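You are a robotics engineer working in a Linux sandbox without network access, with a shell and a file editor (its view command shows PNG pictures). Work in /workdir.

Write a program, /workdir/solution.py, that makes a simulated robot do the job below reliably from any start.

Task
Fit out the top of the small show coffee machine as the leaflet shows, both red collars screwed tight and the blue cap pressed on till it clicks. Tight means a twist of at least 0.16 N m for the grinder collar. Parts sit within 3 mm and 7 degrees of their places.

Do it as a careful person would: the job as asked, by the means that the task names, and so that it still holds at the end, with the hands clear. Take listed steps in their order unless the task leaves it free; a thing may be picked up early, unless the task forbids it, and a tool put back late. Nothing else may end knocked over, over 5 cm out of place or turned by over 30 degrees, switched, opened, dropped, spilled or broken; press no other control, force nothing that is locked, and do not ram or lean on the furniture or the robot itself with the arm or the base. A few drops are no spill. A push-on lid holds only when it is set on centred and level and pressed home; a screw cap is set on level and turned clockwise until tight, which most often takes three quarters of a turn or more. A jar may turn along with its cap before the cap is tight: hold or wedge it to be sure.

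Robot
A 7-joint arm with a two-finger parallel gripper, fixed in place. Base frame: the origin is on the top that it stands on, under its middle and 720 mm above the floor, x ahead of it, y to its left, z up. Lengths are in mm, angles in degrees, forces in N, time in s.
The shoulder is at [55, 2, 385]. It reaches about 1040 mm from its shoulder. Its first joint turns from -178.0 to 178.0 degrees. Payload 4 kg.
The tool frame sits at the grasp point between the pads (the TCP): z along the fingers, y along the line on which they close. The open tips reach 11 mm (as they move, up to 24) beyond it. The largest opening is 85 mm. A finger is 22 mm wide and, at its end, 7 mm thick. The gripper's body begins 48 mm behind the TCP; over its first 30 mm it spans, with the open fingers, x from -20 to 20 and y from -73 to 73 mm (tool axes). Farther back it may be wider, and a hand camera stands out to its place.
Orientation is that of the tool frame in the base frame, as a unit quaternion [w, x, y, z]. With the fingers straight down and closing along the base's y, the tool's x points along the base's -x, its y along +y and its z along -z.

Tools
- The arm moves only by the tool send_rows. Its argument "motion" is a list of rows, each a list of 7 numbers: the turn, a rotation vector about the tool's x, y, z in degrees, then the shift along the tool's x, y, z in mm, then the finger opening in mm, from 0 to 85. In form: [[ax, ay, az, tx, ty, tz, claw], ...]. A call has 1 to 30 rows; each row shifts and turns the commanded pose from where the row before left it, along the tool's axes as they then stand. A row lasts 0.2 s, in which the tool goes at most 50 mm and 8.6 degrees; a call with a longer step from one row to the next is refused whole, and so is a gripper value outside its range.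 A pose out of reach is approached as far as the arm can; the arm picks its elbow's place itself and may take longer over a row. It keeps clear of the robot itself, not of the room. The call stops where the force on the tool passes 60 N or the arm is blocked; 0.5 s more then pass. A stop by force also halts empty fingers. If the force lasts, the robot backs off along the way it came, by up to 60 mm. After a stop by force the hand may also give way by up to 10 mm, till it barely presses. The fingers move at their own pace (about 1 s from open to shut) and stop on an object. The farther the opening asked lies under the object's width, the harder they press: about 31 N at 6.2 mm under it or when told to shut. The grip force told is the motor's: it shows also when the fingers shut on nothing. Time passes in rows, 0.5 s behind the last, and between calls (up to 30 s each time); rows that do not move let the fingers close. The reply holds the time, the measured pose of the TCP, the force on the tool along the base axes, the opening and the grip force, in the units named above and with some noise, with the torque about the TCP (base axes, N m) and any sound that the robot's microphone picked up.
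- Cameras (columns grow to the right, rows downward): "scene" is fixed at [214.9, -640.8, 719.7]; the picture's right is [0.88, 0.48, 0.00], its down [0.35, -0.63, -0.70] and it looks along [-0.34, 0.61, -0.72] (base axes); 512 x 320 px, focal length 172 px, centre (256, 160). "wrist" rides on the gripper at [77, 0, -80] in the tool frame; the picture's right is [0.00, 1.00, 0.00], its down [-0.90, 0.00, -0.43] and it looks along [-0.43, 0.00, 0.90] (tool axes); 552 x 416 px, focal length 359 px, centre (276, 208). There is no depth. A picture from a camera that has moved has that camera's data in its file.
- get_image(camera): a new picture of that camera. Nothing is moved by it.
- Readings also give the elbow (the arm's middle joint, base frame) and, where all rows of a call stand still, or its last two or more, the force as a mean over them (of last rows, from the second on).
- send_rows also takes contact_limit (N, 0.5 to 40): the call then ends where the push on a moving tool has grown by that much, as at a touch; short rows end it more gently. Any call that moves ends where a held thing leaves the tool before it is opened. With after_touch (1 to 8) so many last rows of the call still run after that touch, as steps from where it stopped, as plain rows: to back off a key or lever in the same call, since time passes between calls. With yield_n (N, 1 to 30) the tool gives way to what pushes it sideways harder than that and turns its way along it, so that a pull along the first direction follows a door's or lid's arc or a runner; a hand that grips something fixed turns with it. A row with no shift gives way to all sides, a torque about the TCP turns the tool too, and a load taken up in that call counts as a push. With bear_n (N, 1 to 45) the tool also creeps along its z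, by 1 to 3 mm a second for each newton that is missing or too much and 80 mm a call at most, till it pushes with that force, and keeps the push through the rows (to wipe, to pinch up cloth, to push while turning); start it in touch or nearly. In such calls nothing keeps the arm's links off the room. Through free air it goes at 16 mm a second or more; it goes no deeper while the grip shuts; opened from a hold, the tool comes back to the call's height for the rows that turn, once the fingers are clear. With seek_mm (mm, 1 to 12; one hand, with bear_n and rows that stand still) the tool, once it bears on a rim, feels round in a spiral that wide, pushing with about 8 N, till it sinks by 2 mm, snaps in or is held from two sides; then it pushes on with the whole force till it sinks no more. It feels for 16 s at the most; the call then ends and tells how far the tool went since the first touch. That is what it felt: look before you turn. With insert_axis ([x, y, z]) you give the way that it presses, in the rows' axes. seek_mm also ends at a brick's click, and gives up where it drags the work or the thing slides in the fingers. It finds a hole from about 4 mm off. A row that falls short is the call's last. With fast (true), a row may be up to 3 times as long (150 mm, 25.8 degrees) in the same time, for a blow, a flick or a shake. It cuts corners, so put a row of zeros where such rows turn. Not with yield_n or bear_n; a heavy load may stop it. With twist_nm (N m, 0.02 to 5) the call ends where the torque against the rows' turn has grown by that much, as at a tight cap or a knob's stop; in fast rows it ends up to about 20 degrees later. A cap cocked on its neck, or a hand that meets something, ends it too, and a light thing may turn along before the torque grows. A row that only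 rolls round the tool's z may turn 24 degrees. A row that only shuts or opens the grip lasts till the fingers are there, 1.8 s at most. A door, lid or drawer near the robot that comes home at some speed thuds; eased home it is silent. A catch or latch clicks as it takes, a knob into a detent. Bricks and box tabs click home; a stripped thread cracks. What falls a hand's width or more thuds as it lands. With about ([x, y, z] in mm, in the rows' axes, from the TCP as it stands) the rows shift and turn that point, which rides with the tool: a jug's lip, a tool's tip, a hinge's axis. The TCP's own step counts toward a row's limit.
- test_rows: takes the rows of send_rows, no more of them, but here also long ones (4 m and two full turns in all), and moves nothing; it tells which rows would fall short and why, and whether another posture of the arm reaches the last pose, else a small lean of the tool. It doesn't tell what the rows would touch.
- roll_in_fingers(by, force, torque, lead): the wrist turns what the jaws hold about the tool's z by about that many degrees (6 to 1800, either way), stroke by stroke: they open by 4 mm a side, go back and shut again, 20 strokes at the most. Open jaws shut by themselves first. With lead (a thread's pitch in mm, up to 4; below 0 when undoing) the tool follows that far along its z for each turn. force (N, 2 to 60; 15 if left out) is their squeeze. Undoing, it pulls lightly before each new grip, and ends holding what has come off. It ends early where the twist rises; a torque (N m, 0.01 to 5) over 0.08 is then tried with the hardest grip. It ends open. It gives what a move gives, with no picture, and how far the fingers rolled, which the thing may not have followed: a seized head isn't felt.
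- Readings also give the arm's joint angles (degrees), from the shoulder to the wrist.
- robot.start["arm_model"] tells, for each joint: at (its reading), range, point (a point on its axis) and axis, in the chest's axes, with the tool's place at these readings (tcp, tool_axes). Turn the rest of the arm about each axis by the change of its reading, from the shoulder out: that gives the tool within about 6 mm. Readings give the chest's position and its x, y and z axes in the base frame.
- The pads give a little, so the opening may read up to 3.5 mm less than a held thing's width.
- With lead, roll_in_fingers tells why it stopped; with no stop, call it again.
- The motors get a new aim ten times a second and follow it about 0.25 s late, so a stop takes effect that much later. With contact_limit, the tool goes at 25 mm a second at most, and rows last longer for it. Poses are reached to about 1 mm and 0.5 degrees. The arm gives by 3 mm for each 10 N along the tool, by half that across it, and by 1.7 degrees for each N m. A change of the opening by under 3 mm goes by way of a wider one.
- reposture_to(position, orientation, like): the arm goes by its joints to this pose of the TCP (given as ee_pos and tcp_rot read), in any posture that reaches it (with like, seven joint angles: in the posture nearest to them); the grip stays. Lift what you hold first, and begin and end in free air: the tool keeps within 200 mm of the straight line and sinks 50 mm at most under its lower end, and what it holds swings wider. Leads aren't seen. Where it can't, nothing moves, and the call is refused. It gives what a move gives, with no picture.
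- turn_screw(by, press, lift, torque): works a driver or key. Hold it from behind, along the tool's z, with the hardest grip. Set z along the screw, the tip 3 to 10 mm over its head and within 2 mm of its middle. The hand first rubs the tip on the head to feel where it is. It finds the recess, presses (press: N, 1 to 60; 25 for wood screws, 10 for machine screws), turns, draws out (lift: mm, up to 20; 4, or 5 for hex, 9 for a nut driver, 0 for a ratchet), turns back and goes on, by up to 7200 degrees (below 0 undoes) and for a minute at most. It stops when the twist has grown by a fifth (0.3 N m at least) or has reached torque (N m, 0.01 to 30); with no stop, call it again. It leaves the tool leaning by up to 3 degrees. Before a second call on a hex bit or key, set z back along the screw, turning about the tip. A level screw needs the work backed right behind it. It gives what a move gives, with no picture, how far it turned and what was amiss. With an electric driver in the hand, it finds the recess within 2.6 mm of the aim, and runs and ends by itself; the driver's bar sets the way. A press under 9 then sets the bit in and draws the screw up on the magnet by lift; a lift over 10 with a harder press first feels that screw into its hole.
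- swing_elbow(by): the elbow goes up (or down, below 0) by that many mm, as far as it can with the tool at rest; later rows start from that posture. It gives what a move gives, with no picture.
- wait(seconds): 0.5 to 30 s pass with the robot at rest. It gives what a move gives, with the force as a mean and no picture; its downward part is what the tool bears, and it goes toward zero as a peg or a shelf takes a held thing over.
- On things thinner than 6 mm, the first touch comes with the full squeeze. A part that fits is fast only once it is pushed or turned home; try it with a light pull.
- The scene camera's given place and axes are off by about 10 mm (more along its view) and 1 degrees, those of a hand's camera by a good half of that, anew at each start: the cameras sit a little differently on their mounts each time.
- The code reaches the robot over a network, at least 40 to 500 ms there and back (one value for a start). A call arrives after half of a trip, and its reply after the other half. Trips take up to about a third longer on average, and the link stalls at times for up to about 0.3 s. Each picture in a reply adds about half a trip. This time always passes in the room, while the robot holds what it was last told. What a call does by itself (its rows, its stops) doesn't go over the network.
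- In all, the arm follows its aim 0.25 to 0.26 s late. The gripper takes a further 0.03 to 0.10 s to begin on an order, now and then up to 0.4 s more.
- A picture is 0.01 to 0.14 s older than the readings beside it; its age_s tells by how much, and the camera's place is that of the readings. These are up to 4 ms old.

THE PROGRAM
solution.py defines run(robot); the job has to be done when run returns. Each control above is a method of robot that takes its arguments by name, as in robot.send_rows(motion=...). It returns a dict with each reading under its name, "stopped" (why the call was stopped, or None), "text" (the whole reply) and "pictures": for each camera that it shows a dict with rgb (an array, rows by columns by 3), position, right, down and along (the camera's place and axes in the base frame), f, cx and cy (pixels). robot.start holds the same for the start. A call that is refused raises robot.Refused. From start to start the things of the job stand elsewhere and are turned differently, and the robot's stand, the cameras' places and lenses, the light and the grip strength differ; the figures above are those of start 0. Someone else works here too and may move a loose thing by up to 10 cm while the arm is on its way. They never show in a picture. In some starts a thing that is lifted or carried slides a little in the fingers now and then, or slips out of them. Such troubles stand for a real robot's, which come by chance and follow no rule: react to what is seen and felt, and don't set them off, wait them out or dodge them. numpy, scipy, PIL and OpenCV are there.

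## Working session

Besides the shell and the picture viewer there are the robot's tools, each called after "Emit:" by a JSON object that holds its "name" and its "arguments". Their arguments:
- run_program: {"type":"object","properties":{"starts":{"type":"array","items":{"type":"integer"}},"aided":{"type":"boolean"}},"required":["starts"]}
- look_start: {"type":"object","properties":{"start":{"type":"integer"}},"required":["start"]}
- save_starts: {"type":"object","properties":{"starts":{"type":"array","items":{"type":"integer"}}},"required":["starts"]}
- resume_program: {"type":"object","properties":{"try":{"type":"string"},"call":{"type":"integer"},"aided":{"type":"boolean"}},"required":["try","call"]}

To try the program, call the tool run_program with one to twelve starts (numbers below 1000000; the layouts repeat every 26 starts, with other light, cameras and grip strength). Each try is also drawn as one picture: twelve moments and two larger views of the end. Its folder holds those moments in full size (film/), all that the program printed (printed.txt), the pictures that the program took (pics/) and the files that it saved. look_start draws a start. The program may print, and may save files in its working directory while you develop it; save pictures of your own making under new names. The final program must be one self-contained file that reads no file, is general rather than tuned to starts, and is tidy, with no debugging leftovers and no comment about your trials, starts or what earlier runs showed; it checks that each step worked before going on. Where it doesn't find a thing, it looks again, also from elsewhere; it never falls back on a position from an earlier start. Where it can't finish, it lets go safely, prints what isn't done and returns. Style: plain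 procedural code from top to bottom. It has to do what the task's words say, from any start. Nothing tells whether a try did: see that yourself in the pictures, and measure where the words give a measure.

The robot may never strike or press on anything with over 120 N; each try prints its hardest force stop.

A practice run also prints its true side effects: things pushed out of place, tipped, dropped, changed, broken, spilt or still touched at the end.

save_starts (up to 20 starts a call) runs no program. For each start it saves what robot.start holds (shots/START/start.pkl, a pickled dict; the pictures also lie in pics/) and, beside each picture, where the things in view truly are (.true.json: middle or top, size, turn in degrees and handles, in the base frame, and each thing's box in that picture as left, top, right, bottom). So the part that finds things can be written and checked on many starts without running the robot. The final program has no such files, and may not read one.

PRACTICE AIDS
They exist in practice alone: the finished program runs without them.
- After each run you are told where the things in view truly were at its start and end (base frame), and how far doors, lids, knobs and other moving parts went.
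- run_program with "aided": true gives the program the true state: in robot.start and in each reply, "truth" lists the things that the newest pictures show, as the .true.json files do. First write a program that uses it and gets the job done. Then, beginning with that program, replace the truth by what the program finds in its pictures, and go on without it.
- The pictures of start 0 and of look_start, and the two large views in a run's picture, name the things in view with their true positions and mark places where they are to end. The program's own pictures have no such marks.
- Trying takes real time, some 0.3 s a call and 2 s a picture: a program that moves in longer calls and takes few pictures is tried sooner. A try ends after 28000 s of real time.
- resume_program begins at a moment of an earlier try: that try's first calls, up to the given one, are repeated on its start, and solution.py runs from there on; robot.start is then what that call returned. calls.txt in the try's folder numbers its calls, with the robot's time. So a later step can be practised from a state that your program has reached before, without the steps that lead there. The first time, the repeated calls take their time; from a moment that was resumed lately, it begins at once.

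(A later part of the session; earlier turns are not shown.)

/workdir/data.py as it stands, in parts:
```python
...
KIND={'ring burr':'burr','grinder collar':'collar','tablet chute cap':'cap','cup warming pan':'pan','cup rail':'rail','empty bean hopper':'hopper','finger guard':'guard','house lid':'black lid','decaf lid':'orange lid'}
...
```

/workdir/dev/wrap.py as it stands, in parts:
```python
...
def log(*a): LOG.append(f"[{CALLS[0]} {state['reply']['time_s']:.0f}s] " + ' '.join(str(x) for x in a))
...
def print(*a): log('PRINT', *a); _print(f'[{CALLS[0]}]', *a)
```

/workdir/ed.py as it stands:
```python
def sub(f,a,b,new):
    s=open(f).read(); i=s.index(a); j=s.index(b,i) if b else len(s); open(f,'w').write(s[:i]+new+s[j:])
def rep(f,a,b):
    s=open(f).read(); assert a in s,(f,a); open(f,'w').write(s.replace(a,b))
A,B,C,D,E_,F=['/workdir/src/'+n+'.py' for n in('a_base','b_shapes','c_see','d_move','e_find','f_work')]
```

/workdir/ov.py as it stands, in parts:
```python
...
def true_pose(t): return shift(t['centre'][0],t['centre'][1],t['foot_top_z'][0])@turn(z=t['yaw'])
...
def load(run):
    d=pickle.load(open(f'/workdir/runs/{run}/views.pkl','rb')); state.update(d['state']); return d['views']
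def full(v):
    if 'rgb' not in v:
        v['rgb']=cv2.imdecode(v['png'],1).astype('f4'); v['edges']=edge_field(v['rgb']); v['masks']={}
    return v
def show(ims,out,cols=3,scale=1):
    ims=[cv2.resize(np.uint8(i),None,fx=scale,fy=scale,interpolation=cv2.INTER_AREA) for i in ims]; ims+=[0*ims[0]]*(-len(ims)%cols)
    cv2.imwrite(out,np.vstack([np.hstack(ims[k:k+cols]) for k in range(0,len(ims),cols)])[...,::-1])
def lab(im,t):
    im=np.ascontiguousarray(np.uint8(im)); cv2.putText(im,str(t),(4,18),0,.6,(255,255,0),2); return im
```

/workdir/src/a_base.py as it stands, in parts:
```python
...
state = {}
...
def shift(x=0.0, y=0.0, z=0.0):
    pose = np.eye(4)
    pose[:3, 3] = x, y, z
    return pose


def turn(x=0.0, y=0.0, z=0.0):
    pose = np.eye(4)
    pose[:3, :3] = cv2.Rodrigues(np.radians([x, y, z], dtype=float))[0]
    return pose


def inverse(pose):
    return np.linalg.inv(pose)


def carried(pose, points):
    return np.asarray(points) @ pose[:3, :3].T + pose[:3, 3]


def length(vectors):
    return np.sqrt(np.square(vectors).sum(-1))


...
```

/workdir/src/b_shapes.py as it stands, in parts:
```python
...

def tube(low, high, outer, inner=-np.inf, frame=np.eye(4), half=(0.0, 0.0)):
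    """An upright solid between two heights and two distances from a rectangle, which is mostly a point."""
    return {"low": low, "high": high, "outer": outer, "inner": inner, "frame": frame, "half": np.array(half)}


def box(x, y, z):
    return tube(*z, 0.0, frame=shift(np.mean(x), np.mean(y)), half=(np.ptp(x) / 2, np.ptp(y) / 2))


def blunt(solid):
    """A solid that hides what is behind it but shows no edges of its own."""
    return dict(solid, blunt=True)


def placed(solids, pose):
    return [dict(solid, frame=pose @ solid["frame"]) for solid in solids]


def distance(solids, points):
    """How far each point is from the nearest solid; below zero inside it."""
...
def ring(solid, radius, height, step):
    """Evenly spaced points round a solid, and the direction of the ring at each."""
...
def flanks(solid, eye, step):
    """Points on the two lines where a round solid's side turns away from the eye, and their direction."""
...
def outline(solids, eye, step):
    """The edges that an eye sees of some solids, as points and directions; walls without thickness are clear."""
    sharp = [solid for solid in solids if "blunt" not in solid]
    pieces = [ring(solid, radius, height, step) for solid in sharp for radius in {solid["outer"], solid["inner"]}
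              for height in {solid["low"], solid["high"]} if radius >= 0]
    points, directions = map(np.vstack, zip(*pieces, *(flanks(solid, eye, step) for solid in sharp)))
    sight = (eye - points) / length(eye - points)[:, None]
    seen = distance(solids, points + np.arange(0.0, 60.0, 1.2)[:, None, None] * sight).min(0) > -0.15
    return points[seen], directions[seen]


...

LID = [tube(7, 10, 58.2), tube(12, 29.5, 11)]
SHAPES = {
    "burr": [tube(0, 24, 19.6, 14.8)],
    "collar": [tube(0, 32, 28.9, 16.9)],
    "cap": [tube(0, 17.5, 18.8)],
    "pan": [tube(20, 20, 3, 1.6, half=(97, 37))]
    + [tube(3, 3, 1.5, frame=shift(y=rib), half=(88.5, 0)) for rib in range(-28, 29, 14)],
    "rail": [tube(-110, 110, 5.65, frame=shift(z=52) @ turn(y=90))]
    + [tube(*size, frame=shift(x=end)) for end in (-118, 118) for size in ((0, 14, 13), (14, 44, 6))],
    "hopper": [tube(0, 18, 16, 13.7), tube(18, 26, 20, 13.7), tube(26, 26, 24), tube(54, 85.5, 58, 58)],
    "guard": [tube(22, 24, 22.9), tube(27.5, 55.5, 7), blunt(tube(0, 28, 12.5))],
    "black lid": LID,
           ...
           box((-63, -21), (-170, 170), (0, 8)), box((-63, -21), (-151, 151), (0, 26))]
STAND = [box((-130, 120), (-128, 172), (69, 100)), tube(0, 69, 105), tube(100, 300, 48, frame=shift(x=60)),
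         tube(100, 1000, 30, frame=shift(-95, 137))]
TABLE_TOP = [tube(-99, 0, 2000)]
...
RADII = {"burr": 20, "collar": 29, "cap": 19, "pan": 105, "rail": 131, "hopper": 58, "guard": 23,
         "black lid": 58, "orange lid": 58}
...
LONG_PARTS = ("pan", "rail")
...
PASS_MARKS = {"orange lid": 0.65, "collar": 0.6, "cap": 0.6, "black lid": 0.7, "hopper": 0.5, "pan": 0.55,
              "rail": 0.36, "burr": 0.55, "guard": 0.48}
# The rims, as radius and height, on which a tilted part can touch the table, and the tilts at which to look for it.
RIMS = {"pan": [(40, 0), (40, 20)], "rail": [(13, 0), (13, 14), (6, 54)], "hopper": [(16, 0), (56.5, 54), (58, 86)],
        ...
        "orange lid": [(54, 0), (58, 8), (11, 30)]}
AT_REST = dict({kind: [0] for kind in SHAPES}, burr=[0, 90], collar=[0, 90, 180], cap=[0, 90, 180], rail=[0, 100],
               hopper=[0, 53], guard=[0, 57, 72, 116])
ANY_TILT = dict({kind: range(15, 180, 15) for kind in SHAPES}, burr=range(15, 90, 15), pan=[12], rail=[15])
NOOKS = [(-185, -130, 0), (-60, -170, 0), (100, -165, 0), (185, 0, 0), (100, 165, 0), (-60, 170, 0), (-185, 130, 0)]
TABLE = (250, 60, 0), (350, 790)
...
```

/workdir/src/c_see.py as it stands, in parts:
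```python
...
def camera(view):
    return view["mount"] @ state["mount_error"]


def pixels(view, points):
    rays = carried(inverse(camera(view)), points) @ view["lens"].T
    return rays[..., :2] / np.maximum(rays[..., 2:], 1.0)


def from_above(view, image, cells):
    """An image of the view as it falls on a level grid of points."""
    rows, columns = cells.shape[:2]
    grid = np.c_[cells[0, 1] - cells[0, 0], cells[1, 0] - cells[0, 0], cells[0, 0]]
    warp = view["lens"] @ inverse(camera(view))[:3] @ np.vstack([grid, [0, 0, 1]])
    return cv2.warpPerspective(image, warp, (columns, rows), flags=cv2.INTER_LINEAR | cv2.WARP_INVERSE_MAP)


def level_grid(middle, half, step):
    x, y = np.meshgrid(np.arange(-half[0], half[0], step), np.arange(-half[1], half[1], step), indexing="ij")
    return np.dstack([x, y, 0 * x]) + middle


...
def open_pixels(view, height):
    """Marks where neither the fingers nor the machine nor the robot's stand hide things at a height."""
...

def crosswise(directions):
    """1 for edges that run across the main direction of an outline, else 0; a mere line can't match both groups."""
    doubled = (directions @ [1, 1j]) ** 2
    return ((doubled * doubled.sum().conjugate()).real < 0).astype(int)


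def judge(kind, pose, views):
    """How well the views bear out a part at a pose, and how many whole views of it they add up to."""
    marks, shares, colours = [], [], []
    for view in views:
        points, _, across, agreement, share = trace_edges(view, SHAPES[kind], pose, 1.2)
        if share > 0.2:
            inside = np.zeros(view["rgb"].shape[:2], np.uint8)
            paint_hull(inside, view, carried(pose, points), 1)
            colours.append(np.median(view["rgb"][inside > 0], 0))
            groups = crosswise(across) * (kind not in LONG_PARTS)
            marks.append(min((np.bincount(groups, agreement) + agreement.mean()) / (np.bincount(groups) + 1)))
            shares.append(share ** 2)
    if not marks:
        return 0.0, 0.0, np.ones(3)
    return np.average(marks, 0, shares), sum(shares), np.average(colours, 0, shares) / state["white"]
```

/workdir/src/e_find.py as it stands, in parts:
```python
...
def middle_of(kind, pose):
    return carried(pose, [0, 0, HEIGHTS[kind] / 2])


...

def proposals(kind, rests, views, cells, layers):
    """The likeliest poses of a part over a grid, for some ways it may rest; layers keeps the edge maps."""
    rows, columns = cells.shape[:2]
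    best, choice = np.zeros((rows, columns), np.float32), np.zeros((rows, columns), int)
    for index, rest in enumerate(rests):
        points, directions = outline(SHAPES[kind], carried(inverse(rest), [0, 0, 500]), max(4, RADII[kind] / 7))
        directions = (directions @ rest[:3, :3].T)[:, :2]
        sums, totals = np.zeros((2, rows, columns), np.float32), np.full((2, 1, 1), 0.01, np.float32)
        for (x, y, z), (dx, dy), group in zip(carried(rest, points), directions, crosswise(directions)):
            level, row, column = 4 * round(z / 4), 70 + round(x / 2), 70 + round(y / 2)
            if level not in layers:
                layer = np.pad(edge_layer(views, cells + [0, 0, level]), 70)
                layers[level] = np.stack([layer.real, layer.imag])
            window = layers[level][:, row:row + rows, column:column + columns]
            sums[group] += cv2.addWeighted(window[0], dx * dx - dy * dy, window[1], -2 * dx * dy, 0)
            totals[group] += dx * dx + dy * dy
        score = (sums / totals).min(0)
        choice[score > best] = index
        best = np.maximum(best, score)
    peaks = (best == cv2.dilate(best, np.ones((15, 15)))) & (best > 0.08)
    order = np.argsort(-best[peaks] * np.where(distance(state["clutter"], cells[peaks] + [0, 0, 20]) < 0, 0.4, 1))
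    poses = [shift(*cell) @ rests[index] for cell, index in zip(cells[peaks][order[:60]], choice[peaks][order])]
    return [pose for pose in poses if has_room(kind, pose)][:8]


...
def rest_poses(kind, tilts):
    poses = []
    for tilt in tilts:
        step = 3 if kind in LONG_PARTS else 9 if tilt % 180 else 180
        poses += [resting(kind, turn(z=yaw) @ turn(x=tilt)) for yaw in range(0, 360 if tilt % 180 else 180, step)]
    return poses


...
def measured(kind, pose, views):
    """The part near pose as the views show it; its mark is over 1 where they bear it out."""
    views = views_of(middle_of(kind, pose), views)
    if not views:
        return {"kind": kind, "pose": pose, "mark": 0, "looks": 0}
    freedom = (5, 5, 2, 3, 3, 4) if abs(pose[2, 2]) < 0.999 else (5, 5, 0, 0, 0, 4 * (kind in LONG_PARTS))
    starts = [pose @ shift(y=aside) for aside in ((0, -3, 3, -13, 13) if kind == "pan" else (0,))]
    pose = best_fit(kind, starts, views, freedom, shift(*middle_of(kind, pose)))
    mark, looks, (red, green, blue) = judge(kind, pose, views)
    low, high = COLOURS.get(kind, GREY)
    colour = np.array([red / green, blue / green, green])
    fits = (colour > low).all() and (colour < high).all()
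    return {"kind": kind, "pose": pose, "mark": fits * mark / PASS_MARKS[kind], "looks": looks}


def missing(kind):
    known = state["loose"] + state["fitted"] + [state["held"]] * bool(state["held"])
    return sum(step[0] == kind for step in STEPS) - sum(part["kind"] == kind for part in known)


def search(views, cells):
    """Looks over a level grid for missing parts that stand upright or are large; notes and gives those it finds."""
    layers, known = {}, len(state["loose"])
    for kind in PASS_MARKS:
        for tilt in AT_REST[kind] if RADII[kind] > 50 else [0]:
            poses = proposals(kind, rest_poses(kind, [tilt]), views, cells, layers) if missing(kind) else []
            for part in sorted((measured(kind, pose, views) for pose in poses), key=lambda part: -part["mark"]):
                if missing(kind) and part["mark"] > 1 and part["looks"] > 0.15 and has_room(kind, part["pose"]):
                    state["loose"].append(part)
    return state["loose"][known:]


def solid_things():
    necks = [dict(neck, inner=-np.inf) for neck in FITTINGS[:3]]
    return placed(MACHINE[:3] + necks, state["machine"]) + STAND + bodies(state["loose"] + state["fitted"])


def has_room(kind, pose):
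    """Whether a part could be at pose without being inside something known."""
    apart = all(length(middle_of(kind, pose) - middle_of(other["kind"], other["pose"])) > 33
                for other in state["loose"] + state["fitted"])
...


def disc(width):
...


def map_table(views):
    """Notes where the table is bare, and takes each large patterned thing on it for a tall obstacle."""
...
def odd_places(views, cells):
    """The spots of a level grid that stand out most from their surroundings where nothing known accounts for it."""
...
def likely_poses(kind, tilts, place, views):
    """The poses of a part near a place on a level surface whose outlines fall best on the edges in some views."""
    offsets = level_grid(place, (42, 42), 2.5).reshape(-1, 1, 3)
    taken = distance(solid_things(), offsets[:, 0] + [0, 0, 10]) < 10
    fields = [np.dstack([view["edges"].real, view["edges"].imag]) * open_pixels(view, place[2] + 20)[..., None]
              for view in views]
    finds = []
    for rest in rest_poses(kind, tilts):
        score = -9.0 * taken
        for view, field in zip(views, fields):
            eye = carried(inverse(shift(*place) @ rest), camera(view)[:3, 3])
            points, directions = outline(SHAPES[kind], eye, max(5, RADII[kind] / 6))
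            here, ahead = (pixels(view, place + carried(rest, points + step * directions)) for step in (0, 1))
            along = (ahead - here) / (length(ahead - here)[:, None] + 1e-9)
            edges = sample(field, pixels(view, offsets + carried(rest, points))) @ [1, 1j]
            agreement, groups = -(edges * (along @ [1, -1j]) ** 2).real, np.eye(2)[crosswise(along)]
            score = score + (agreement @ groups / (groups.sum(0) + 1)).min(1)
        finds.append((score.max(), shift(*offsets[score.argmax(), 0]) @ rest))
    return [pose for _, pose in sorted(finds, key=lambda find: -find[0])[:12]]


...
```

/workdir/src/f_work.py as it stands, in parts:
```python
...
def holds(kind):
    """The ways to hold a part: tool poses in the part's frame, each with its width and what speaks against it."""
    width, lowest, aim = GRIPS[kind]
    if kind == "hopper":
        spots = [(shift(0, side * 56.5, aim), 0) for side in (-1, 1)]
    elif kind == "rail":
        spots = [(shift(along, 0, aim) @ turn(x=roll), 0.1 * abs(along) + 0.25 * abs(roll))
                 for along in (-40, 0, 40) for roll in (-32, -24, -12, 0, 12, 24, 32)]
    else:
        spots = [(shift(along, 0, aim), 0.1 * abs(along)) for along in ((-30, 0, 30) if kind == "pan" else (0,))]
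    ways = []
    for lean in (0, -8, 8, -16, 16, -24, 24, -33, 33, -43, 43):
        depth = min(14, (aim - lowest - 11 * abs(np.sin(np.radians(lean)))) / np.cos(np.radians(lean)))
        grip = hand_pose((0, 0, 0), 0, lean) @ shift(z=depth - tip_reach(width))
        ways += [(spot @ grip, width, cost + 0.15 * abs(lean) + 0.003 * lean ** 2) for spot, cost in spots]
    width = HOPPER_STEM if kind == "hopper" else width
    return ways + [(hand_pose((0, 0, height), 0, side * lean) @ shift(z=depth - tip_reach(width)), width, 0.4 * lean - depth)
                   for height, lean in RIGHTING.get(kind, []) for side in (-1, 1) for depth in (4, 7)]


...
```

View /workdir/pics/a.png

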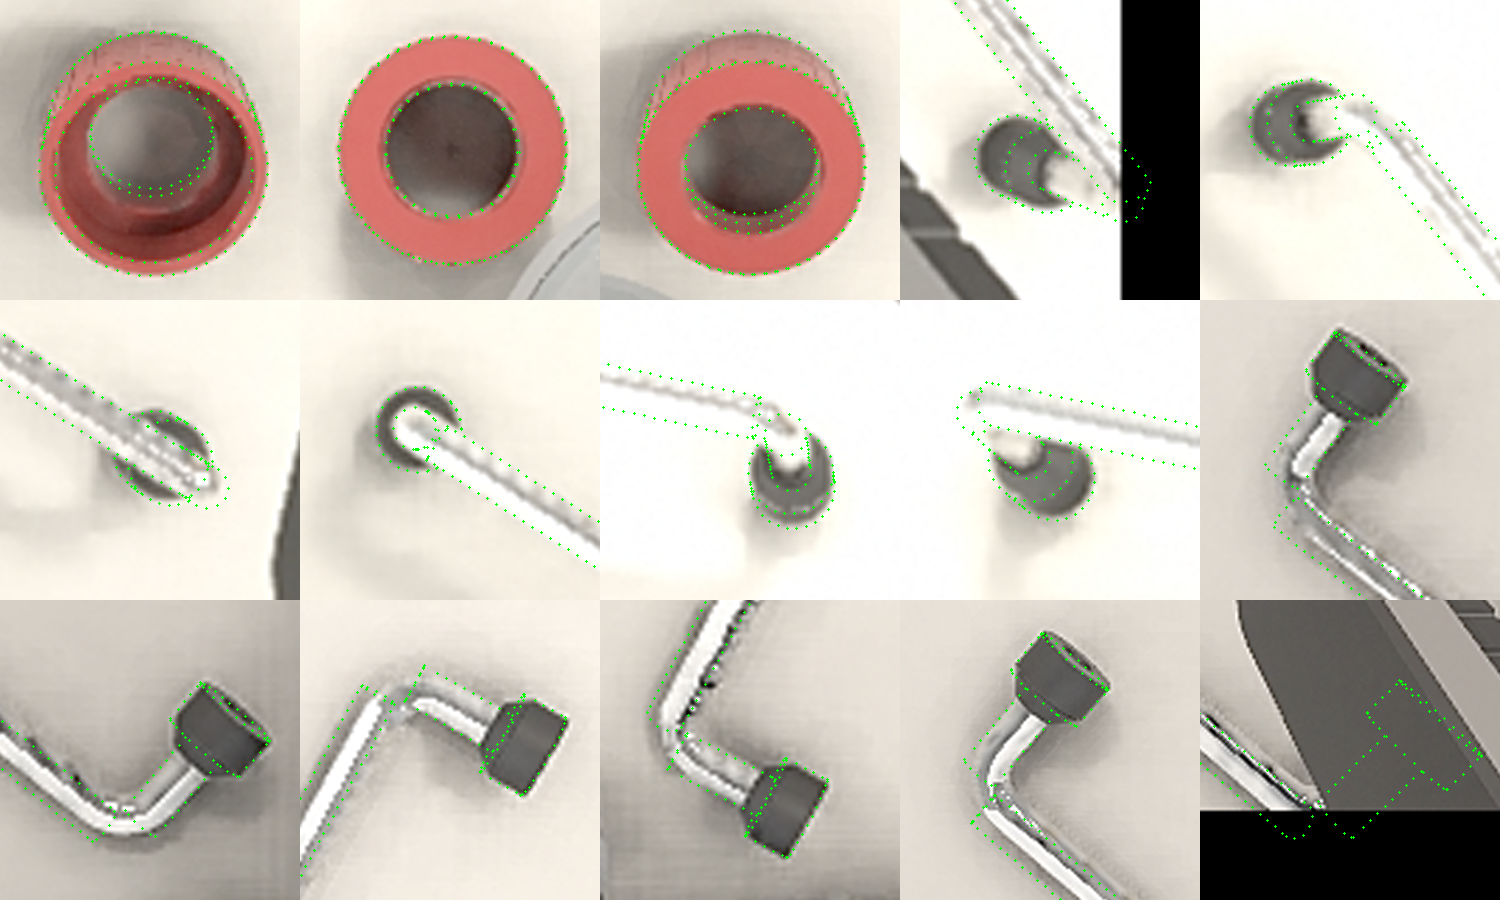

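```bash
cd /workdir && export OMP_NUM_THREADS=1 OPENBLAS_NUM_THREADS=1 && python3 - <<'E'
from ed import *
sub(B,'def tube(','\n\ndef box','''def tube(low, high, outer, inner=-np.inf, frame=np.eye(4), half=(0.0, 0.0), weight=1):
    """An upright solid between two heights and two distances from a rectangle, which is mostly a point.

    Its weight tells how much its edges count in a picture.
    """
    return dict(low=low, high=high, outer=outer, inner=inner, frame=frame, half=np.array(half), weight=weight)
''')
sub(B,'def blunt(','def placed','')
sub(B,'    sharp = [solid','    sight = ','''    sharp = [(solid, step / solid["weight"]) for solid in solids if solid["weight"]]
    pieces = [ring(solid, radius, height, fine) for solid, fine in sharp for radius in {solid["outer"], solid["inner"]}
              for height in {solid["low"], solid["high"]} if radius >= 0]
    points, directions = map(np.vstack, zip(*pieces, *(flanks(solid, eye, fine) for solid, fine in sharp)))
''')
rep(B,'blunt(tube(0, 28, 12.5))','tube(0, 28, 12.5, weight=0)')
rep(B,'''"collar": [tube(0, 32, 28.9, 16.9)],
    "cap": [tube(0, 17.5, 18.8)],''','''"collar": [tube(0, 31.7, 28.9, 25), tube(26, 32, 28.6, 17)],
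    "cap": [tube(0, 17.5, 18.8, 15.5), tube(15, 17.8, 17, weight=0)],''')
rep(B,'''    + [tube(*size, frame=shift(x=end)) for end in (-118, 118) for size in ((0, 14, 13), (14, 44, 6))],''','''    + [tube(0, 13, 13, frame=shift(x=end), weight=3) for end in (-118, 118)]
    + [tube(18, 44, 6, frame=shift(x=end)) for end in (-118, 118)],''')
rep(C,'if share > 0.2:','if share > 0.1:')
rep(E_,'''carried(rest, points), directions, crosswise(directions)):''','''carried(rest, points), directions, crosswise(kind, directions)):''')
rep(E_,'crosswise(along)','crosswise(kind, along)')
rep(C,'crosswise(across) * (kind not in LONG_PARTS)','crosswise(kind, across)')
sub(C,'def crosswise(','\n\ndef judge','''def crosswise(kind, directions):
    """Splits an outline into two groups; for a round part by direction, so that a mere line can't match both."""
    doubled = (directions @ [1, 1j]) ** 2
    return np.arange(len(doubled)) % 2 if kind in LONG_PARTS else ((doubled * doubled.sum().conjugate()).real < 0) * 1
''')
E
cat > t_find.py <<'E'
from ov import *
lay=pickle.load(open('layouts.pkl','rb'))
tilt=lambda P:int(np.degrees(np.arccos(np.clip(P[2,2],-1,1))))
def one(r):
    V=load(r); s=int(r.split('start')[1])%26; t0=time.time()
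    views=[full(v) for v in V if 'survey' in v['who'] and 'examine' not in v['who']][:10]
    L=[t for t in lay[s][1] if t['name'] in KIND]; state.update(loose=[],fitted=[],held=None)
    map_table(views); cells=level_grid(*TABLE,2.); layers={}; T={}; Fa={}; o=''
    if [c for c in state['clutter'] if c['frame'][0,3]>150]: o+=' CLUTTER'
    for kind in PASS_MARKS:
        got=[]
        for tl in AT_REST[kind] if RADII[kind]>50 else [0]:
            for p in proposals(kind,rest_poses(kind,[tl]),views,cells,layers):
                m=measured(kind,p,views)
                if m['looks']>.15 and has_room(kind,m['pose']): got.append(m)
        for t in [t for t in L if KIND[t['name']]==kind]:
            ok=lambda m: length(middle_of(kind,m['pose'])-t['centre'])<7 and abs(tilt(m['pose'])-t['tilt'])<10
            b=max([m for m in got if ok(m)],key=lambda m:m['mark'],default=None); got=[m for m in got if not ok(m)]
            T.setdefault(kind,[]).append(b['mark'] if b else 0)
            if not b or b['mark']<1.15: o+=f" LOW {kind} {b['mark'] if b else 0:.2f}"
            state['loose'].append(b or dict(kind=kind,pose=true_pose(t)))
        f=max([m for m in got if has_room(kind,m['pose'])],key=lambda m:m['mark'],default=None); Fa[kind]=f['mark'] if f else 0
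        if f and f['mark']>.9: o+=f" FALSE {kind} {tilt(f['pose'])} {f['mark']:.2f} {f['pose'][:2,3].astype(int)} l{f['looks']:.1f}"
    return r,T,Fa,o
if __name__=='__main__':
    from multiprocessing import Pool
    R=Pool(2).map(one,sorted(d.split('/')[-1] for a in sys.argv[1:] for d in glob.glob(f'runs/{a}*')),1)
    for r,T,Fa,o in R:
        if o: print(r,o)
    for k in PASS_MARKS: print(k,'true',np.sort([x for r in R for x in r[1][k]])[:5],'false',np.sort([r[2][k] for r in R])[::-1][:4])
E
time timeout 570 python3 t_find.py 020 021 022 023
```

```text
020_start37  CLUTTER
020_start38  CLUTTER FALSE rail 0 1.13 [227 -73] l1.3
020_start40  CLUTTER LOW burr 0.72
020_start41  CLUTTER LOW guard 1.07
020_start42  CLUTTER
020_start43  CLUTTER FALSE rail 97 0.99 [503 135] l2.3
020_start44  CLUTTER
020_start45  CLUTTER FALSE rail 101 1.57 [  9 143] l0.3
020_start46  CLUTTER FALSE rail 100 1.60 [ 12 143] l0.3 LOW guard 1.12 LOW guard 1.15
020_start47  CLUTTER FALSE rail 101 1.67 [  8 144] l0.3
020_start49  CLUTTER FALSE rail 0 1.34 [  23 -645] l1.0
020_start50  CLUTTER LOW guard 0.00
021_start13  CLUTTER LOW rail 0.00 FALSE rail 99 1.44 [ 10 144] l0.4
021_start3  CLUTTER
021_start37  CLUTTER
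021_start42  CLUTTER
021_start47  CLUTTER FALSE rail 100 1.56 [  9 144] l0.3
021_start50  CLUTTER FALSE rail 0 0.93 [ 160 -585] l1.9 LOW guard 0.00
022_start2  CLUTTER FALSE rail 0 0.93 [ 247 -130] l1.9
022_start21  CLUTTER FALSE rail 100 1.36 [  9 145] l0.4 LOW guard 0.00
023_start13  CLUTTER FALSE rail 100 1.50 [  9 144] l0.3
023_start3  CLUTTER
023_start39  CLUTTER LOW rail 0.00 FALSE rail 100 1.40 [  9 144] l0.3
023_start55  CLUTTER FALSE rail 100 0.93 [  8 149] l0.3 LOW burr 0.76
orange lid true [1.47 1.47 1.5  1.51 1.51] false [0. 0. 0. 0.]
collar true [1.31 1.34 1.57 1.59 1.61] false [0. 0. 0. 0.]
cap true [1.16 1.41 1.49 1.58 1.59] false [0. 0. 0. 0.]
black lid true [1.26 1.33 1.36 1.37 1.38] false [0.49 0.44 0.42 0.4 ]
hopper true [1.3  1.33 1.39 1.4  1.42] false [0.82 0.82 0.82 0.81]
pan true [1.34 1.35 1.42 1.44 1.46] false [0.8  0.8  0.58 0.57]
rail true [0.   0.   1.19 1.22 1.48] false [1.67 1.6  1.57 1.56]
burr true [0.72 0.76 1.18 1.18 1.2 ] false [0.57 0.54 0.53 0.53]
guard true [0.   0.   0.   1.07 1.12] false [0.6  0.59 0.58 0.58]
real	4m25.896s
user	8m14.141s
sys	0m6.101s
```

```bash
cd /workdir && export OMP_NUM_THREADS=1 OPENBLAS_NUM_THREADS=1 && cat > t_rail.py <<'E'
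from ov import *
lay=pickle.load(open('layouts.pkl','rb'))
tilt=lambda P:int(np.degrees(np.arccos(np.clip(P[2,2],-1,1))))
SHAPES['rail foot']=[tube(0,13,13),tube(0,44,7,weight=0)]
def rail_poses(views, cells):
    total, count = 0, 0.1
    for view in views:
        seen = from_above(view, open_pixels(view, cells[0, 0, 2] + 8), cells + [0, 0, 8])
        shade = from_above(view, np.log(view["rgb"].max(2) + 10), cells + [0, 0, 8])
        total, count = total + seen * cv2.morphologyEx(shade, cv2.MORPH_BLACKHAT, disc(21)), count + seen
    dark = cv2.GaussianBlur(total / count, (0, 0), 4) - cv2.GaussianBlur(total / count, (0, 0), 9)
    peaks = (dark == cv2.dilate(dark, disc(15))) & (dark > 0.1)
    spots=cells[peaks]; d=dark[peaks]
    pairs=sorted([(min(d[i],d[j]),i,j) for i in range(len(d)) for j in range(i) if abs(length(spots[i]-spots[j])-236)<12],reverse=True)
    return [(s,spots[i],spots[j]) for s,i,j in pairs]
def one(a):
    r,calls=a
    V=load(r); s=int(r.split('start')[1])%26
    views=[full(v) for v in V if 'survey' in v['who'] and 'examine' not in v['who']][:10] if not calls else [full(v) for v in V if v['call'] in calls]
    t=[t for v in views for t in v['truth'] if 'rail' in t['name']][0]; state.update(loose=[],fitted=[],held=None)
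    P=rail_poses(views,level_grid(*TABLE,2.)); o=f'{r} {len(P)}'; fm=[(0,)]
    for k,(sc,a,b) in enumerate(P):
        mid=(a+b)/2; yaw=np.degrees(np.arctan2(*(a-b)[1::-1])); true=length((mid-t['centre'])[:2])<30 and abs((yaw-t['yaw']+90)%180-90)<10
        if k<8 or true:
            ms=[measured('rail',shift(*mid)@turn(z=yaw)@(shift(z=12)@turn(x=tl)@shift(z=-8) if tl else np.eye(4)),views) for tl in (0,98,-98)]
            m=max(ms,key=lambda m:m['mark']); ft=[judge('rail foot',m['pose']@shift(x=e),views) for e in (-118,118)]
            d=(round(float(m['mark']),2),[round(float(f[0]),2) for f in ft],[round(float(f[2][1]),2) for f in ft])
            if true: o+=f" TRUE #{k} {sc:.2f} {length(a-b):.0f} t{tilt(m['pose'])} e{length(middle_of('rail',m['pose'])-t['centre']):.1f} {d}"
            elif has_room('rail',m['pose']): fm.append(d)
    return o+f' false {max(fm)}'
if __name__=='__main__':
    from multiprocessing import Pool
    print('\n'.join(Pool(2).map(one,[(d.split('/')[-1],()) for d in sorted(glob.glob('runs/02[0-3]*'))]+[('023_start39',(393,396))],1)))
E
time timeout 570 python3 t_rail.py
```

```text
020_start37 47 TRUE #0 0.46 238 t0 e1.8 (1.86, [0.4, 0.57], [0.43, 0.34]) false (1.02, [0.34, 0.68], [0.18, 0.36])
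020_start38 46 TRUE #0 0.50 235 t0 e7.4 (1.17, [0.5, 0.39], [0.46, 0.43]) false (0.91, [0.51, 0.76], [0.18, 0.24])
020_start40 39 TRUE #0 0.42 238 t0 e7.8 (1.21, [0.34, 0.4], [0.55, 0.51]) false (0.63, [0.35, 0.39], [0.17, 0.27])
020_start41 40 TRUE #0 0.45 236 t0 e0.3 (1.91, [0.65, 0.44], [0.42, 0.44]) false (0.52, [0.15, 0.23], [0.21, 0.45])
020_start42 60 TRUE #0 0.48 239 t0 e3.3 (1.26, [0.44, 0.35], [0.37, 0.33]) false (0.77, [-0.32, 0.54], [0.61, 0.2])
020_start43 59 TRUE #0 0.50 236 t0 e4.8 (1.15, [0.58, 0.34], [0.44, 0.37]) false (0.54, [0.02, 0.53], [0.23, 0.17])
020_start44 45 TRUE #0 0.50 237 t0 e5.0 (1.01, [0.4, 0.24], [0.41, 0.42]) false (0.71, [0.19, 0.53], [0.58, 0.27])
020_start45 72 TRUE #0 0.53 238 t0 e2.0 (2.07, [0.44, 0.81], [0.37, 0.29]) false (0.97, [0.29, 0.45], [0.36, 0.35])
020_start46 48 TRUE #0 0.40 232 t0 e2.5 (1.38, [0.41, 0.4], [0.44, 0.38]) false (0.65, [-0.42, 0.06], [0.61, 0.17])
020_start47 44 TRUE #0 0.45 237 t0 e1.4 (1.7, [0.7, 0.31], [0.35, 0.38]) false (0.81, [-0.21, 0.59], [0.63, 0.25])
020_start49 47 TRUE #0 0.39 235 t0 e3.0 (1.34, [0.11, 0.63], [0.47, 0.46]) false (0.91, [0.43, 0.64], [0.24, 0.15])
020_start50 25 TRUE #0 0.34 234 t0 e5.6 (0.86, [0.03, 0.26], [0.31, 0.39]) false (0.67, [0.42, -0.05], [0.43, 0.6])
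021_start13 51 TRUE #0 0.42 238 t0 e2.1 (1.78, [0.56, 0.63], [0.32, 0.34]) false (0.42, [0.2, -0.01], [0.36, 0.54])
021_start3 30 TRUE #0 0.44 237 t0 e5.4 (1.02, [0.32, 0.18], [0.45, 0.43]) false (0.89, [0.42, 0.65], [0.24, 0.2])
021_start37 46 TRUE #0 0.46 238 t0 e2.5 (1.49, [0.55, 0.35], [0.4, 0.35]) false (1.03, [0.35, 0.68], [0.17, 0.33])
021_start42 60 TRUE #0 0.47 239 t0 e3.5 (1.22, [0.45, 0.33], [0.42, 0.36]) false (0.81, [0.54, 0.51], [0.23, 0.31])
021_start47 48 TRUE #0 0.46 237 t0 e0.7 (2.04, [0.69, 0.5], [0.35, 0.35]) false (0.8, [-0.16, 0.63], [0.63, 0.26])
021_start50 26 TRUE #0 0.34 234 t0 e5.7 (0.88, [0.08, 0.41], [0.31, 0.41]) false (0.56, [-0.25, 0.03], [0.28, 0.54])
022_start2 53 TRUE #0 0.43 238 t0 e4.2 (0.82, [0.17, 0.25], [0.58, 0.48]) false (0.87, [0.6, 0.45], [0.2, 0.4])
022_start21 43 TRUE #0 0.44 237 t0 e1.7 (1.52, [0.59, 0.32], [0.34, 0.39]) false (1.13, [-0.13, 0.86], [0.55, 0.24])
023_start13 48 TRUE #0 0.43 237 t0 e4.2 (1.28, [0.62, 0.35], [0.31, 0.42]) false (0.55, [-0.22, -0.07], [0.24, 0.54])
023_start3 34 TRUE #0 0.45 237 t0 e5.7 (1.11, [0.31, 0.23], [0.41, 0.4]) false (0.93, [0.54, 0.62], [0.23, 0.18])
023_start39 59 TRUE #0 0.47 238 t0 e1.8 (1.78, [0.61, 0.64], [0.29, 0.32]) false (0.41, [0.41, 0.01], [0.22, 0.32])
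023_start55 42 TRUE #0 0.45 237 t0 e7.1 (1.05, [0.28, 0.22], [0.4, 0.39]) false (0.82, [0.58, 0.56], [0.19, 0.18])
023_start39 3 TRUE #0 0.47 235 t92 e2.5 (1.35, [0.16, 0.18], [0.23, 0.26]) false (0.61, [0.28, -0.35], [0.44, 0.85])
real	0m49.086s
user	1m29.003s
sys	0m2.298s
```

```bash
cd /workdir && export OMP_NUM_THREADS=1 OPENBLAS_NUM_THREADS=1 && python3 - <<'E'
from ed import *
rep(E_,'''def proposals(kind, rests, views, cells, layers):
    """The likeliest poses of a part over a grid, for some ways it may rest; layers keeps the edge maps."""
    rows, columns = cells.shape[:2]
''','''def rail_proposals(views, cells):
    """The likeliest poses of the rail, standing or lying: its black feet show as two dark spots."""
    total, count = 0, 0.1
    for view in views:
        seen = from_above(view, open_pixels(view, cells[0, 0, 2] + 8), cells + [0, 0, 8])
        shade = from_above(view, np.log(view["rgb"].max(2) + 10), cells + [0, 0, 8])
        total, count = total + seen * cv2.morphologyEx(shade, cv2.MORPH_BLACKHAT, disc(21)), count + seen
    dark = cv2.GaussianBlur(total / count, (0, 0), 4) - cv2.GaussianBlur(total / count, (0, 0), 9)
    spots = peaks_of(dark, cells, 15, 0.15)
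    spots = spots[distance(solid_things() + state["clutter"], spots + [0, 0, 8]) > 4]
    frames = [shift(*(a + b) / 2) @ turn(z=np.degrees(np.arctan2(*(a - b)[1::-1])))
              for index, a in enumerate(spots) for b in spots[:index] if abs(length(a - b) - 2 * RAIL_END) < 10]
    return [frame @ shift(z=height) @ turn(x=tilt) @ shift(z=-8)
            for frame in frames[:2] for tilt, height in ((0, 8), (99, 13), (-99, 13))]


def peaks_of(score, cells, apart, least):
    peaks = (score == cv2.dilate(score, disc(apart))) & (score > least)
    return cells[peaks][np.argsort(-score[peaks])]


def proposals(kind, tilt, views, cells, layers):
    """The likeliest poses of a part that rests at a tilt anywhere on a grid; layers keeps the edge maps."""
    if kind == "rail":
        return rail_proposals(views, cells)
    (rows, columns), rests = cells.shape[:2], rest_poses(kind, [tilt])
''')
rep(E_,'proposals(kind, rest_poses(kind, [tilt]), views, cells, layers)','proposals(kind, tilt, views, cells, layers)')
rep(E_,'''    offsets = level_grid(place, (42, 42), 2.5)''','''    if kind == "rail":
        return rail_proposals(views, level_grid(place, (260, 260), 2.0))
    offsets = level_grid(place, (42, 42), 2.5)''')
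rep(E_,'''    starts = [pose @ shift(y=aside) for aside in ((0, -3, 3, -13, 13) if kind == "pan" else (0,))]
''','''    starts = [pose] + [pose @ shift(side * x, side * y) for x, y in SECOND_GUESSES.get(kind, []) for side in (-1, 1)]
''')
rep(B,'''# The rims, as radius''','''# Shifts from which the fit of a part with many parallel edges is begun again.
SECOND_GUESSES = {"pan": [(0, 3), (0, 13)], "rail": [(5, 0), (2, 5), (-2, 5)]}
# The rims, as radius''')
rep(B,' rail=[0, 100],\n              ','')
rep(B,', rail=[15])',')')
rep(B,'for end in (-118, 118)','for end in (-RAIL_END, RAIL_END)')
rep(B,'LID = [tube(7','RAIL_END = 118\nLID = [tube(7')
rep('/workdir/t_find.py',"proposals(kind,rest_poses(kind,[tl]),views,cells,layers)","proposals(kind,tl,views,cells,layers)")
rep('/workdir/t_find.py',"o+=' CLUTTER'","o+=' CLUTTER'*0")
rep('/workdir/t_find.py',"        for tl in AT_REST[kind] if RADII[kind]>50 else [0]:","        for tl in [] if kind not in os.environ.get('K',kind) else AT_REST[kind] if RADII[kind]>50 else [0]:")
rep('/workdir/t_find.py',"if not b or b['mark']<1.15:","if (not b or b['mark']<1.15) and kind in os.environ.get('K',kind):")
rep('/workdir/t_find.py',"from ov import *","from ov import *\nimport os")
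E
K=rail timeout 570 python3 t_find.py 020 021 022 023 | grep rail
cat > t_odd.py <<'E'
from ov import *
lay=pickle.load(open('layouts.pkl','rb'))
def one(a):
    r,lo,hi=a; V=load(r)
    views=[full(v) for v in V if lo<=v['call']<=hi and 'survey' in v['who'] and 'examine' not in v['who']][:10]
    state.update(loose=[],fitted=views[0]['fitted'],held=None); cells=level_grid(*TABLE,2.)
    c=level_grid(*TABLE,2.5); tot=0; n=1e-6
    for v in views: m=from_above(v,open_pixels(v,0),c)[...,None].astype('f4'); tot=tot+m*from_above(v,v['rgb'],c); n=n+m
    im=np.uint8(tot/n).copy(); map_table(views); im[abs(distance(state['clutter'],c+[0,0,30]))<2]=(255,0,0)
    search(views,cells); map_table(views); im[abs(distance(state['clutter'],c+[0,0,30]))<2]=(0,0,255)
    for k,p in enumerate(odd_places(views,cells)[:8]):
        q=((p-c[0,0])/2.5).astype(int); cv2.circle(im,(q[1],q[0]),12,(0,255,0),1); cv2.putText(im,str(k),(q[1]+8,q[0]+20),0,.6,(0,200,0),2)
    return lab(im,r+str([k for k in PASS_MARKS if missing(k)]))
if __name__=='__main__':
    from multiprocessing import Pool
    show(Pool(2).map(one,eval(sys.argv[1])),'pics/a.png',2)
E
python3 t_odd.py "[('023_start3',893,930),('021_start50',0,60),('022_start21',0,60),('020_start40',0,60)]"
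```

```text
020_start38  LOW rail 0.00
020_start40  LOW rail 0.00
020_start44  LOW rail 0.00
020_start45  LOW rail 0.00
020_start47  LOW rail 0.00
021_start47  LOW rail 0.00
rail true [0. 0. 0. 0. 0.] false [0.64 0.63 0.56 0.54]
```

View /workdir/pics/a.png

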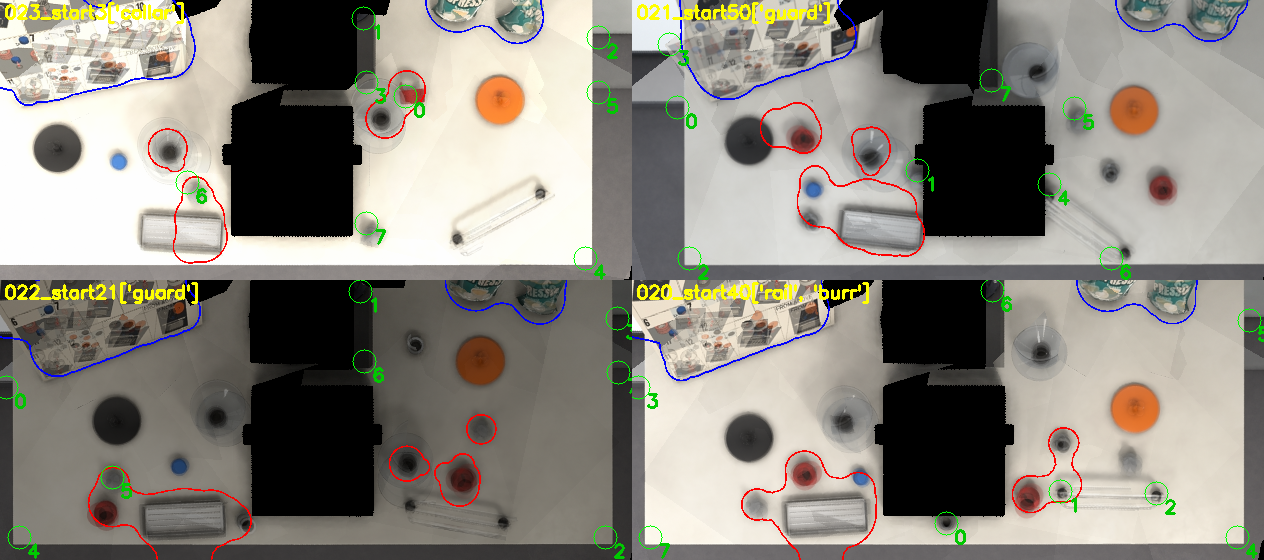

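```bash
cd /workdir && export OMP_NUM_THREADS=1 OPENBLAS_NUM_THREADS=1 && cat > t_g.py <<'E'
from ov import *
ims=[]
for r,cs in (('023_start13',(60,)),('022_start2',(110,112)),('023_start3',(896,)),('021_start3',(60,)),('021_start50',(152,))):
    V=load(r)
    for v in [full(v) for v in V if v['call'] in cs]:
        im=np.uint8(255*(v['rgb']/np.percentile(v['rgb'],99)).clip(0,1)**.5).copy()
        pts,_=outline(STAND,camera(v)[:3,3],8); pts=pts[carried(inverse(camera(v)),pts)[:,2]>20]
        for q in pixels(v,pts): 
            if abs(q).max()<2000: cv2.circle(im,(int(q[0]),int(q[1])),1,(0,255,0),-1)
        ims.append(lab(im,camera(v)[:3,3].astype(int)))
show(ims,'pics/a.png',3,.9)
E
python3 t_g.py
```

```text
(no output)
```

View /workdir/pics/a.png

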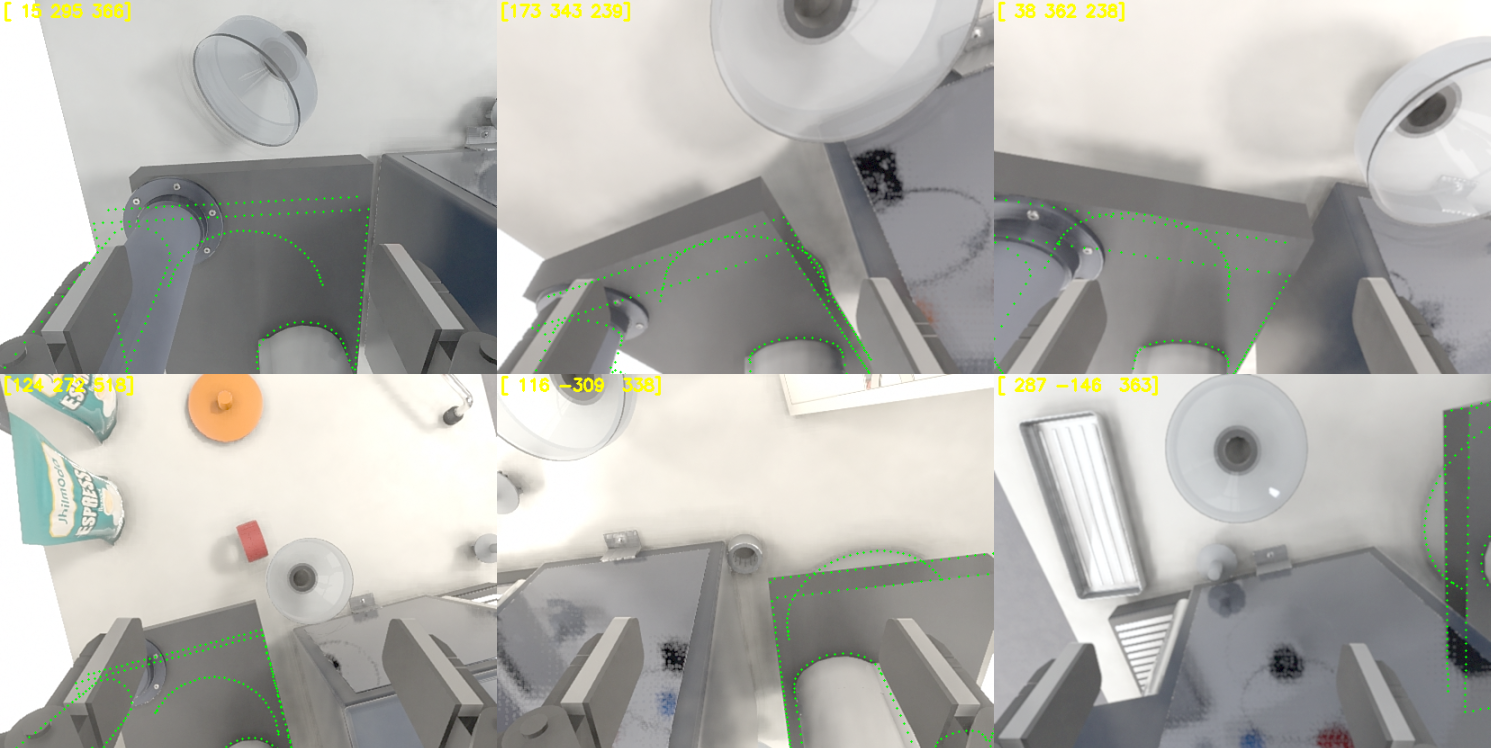

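```bash
cd /workdir && export OMP_NUM_THREADS=1 OPENBLAS_NUM_THREADS=1 && python3 - <<'E'
from ov import *
def at(v,px,z):
    c=camera(v); d=c[:3,:3]@np.linalg.inv(v['lens'])@[px[0]/.9,px[1]/.9,1]; return c[:3,3]+d*(z-c[2,3])/d[2]
V=load('023_start13'); v=[v for v in V if v['call']==60][0]
print(at(v,(372,165),100),at(v,(130,178),100),at(v,(173,222),106),at(v,(141,218),106),at(v,(205,230),106),at(v,(223,222),106))
V=load('022_start2'); v=[v for v in V if v['call']==110][0]; print(at(v,(767-497,212),100),at(v,(762-497,177),69))
V=load('023_start3'); v=[v for v in V if v['call']==896][0]; print(at(v,(257,608-374),100))
from ed import *
rep(B,'box((-130, 120), (-128, 172), (69, 100))','box((-130, 120), (-128, 212), (69, 100))')
rep(B,'tube(100, 1000, 30, frame=shift(-95, 137))','tube(100, 1000, 33, frame=shift(-73, 162))')
E
cat > t_g.py <<'E'
from ov import *
ims=[]
for r in sorted(glob.glob('runs/02[0-3]*'))[::2]:
    V=load(r[5:]); v=full([v for v in V if 'survey' in v['who']][0])
    im=np.uint8(255*(v['rgb']/np.percentile(v['rgb'],99)).clip(0,1)**.5).copy()
    pts,_=outline(STAND[:1]+STAND[2:],camera(v)[:3,3],12); pts=pts[carried(inverse(camera(v)),pts)[:,2]>20]
    for q in pixels(v,pts): 
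        if abs(q).max()<2000: cv2.circle(im,(int(q[0]),int(q[1])),1,(0,255,0),-1)
    ims.append(lab(im[200:,:450],r[9:]))
show(ims,'pics/a.png',4,.8)
E
python3 t_g.py
```

```text
[120.19 213.66 100.  ] [-89.02 213.45 100.  ] [-55.76 172.27 106.  ] [-83.5  177.77 106.  ] [-28.1  162.73 106.  ] [-11.31 169.75 106.  ]
[122.2  211.94 100.  ] [121.62 214.89  69.  ]
[121.65 207.87 100.  ]
```

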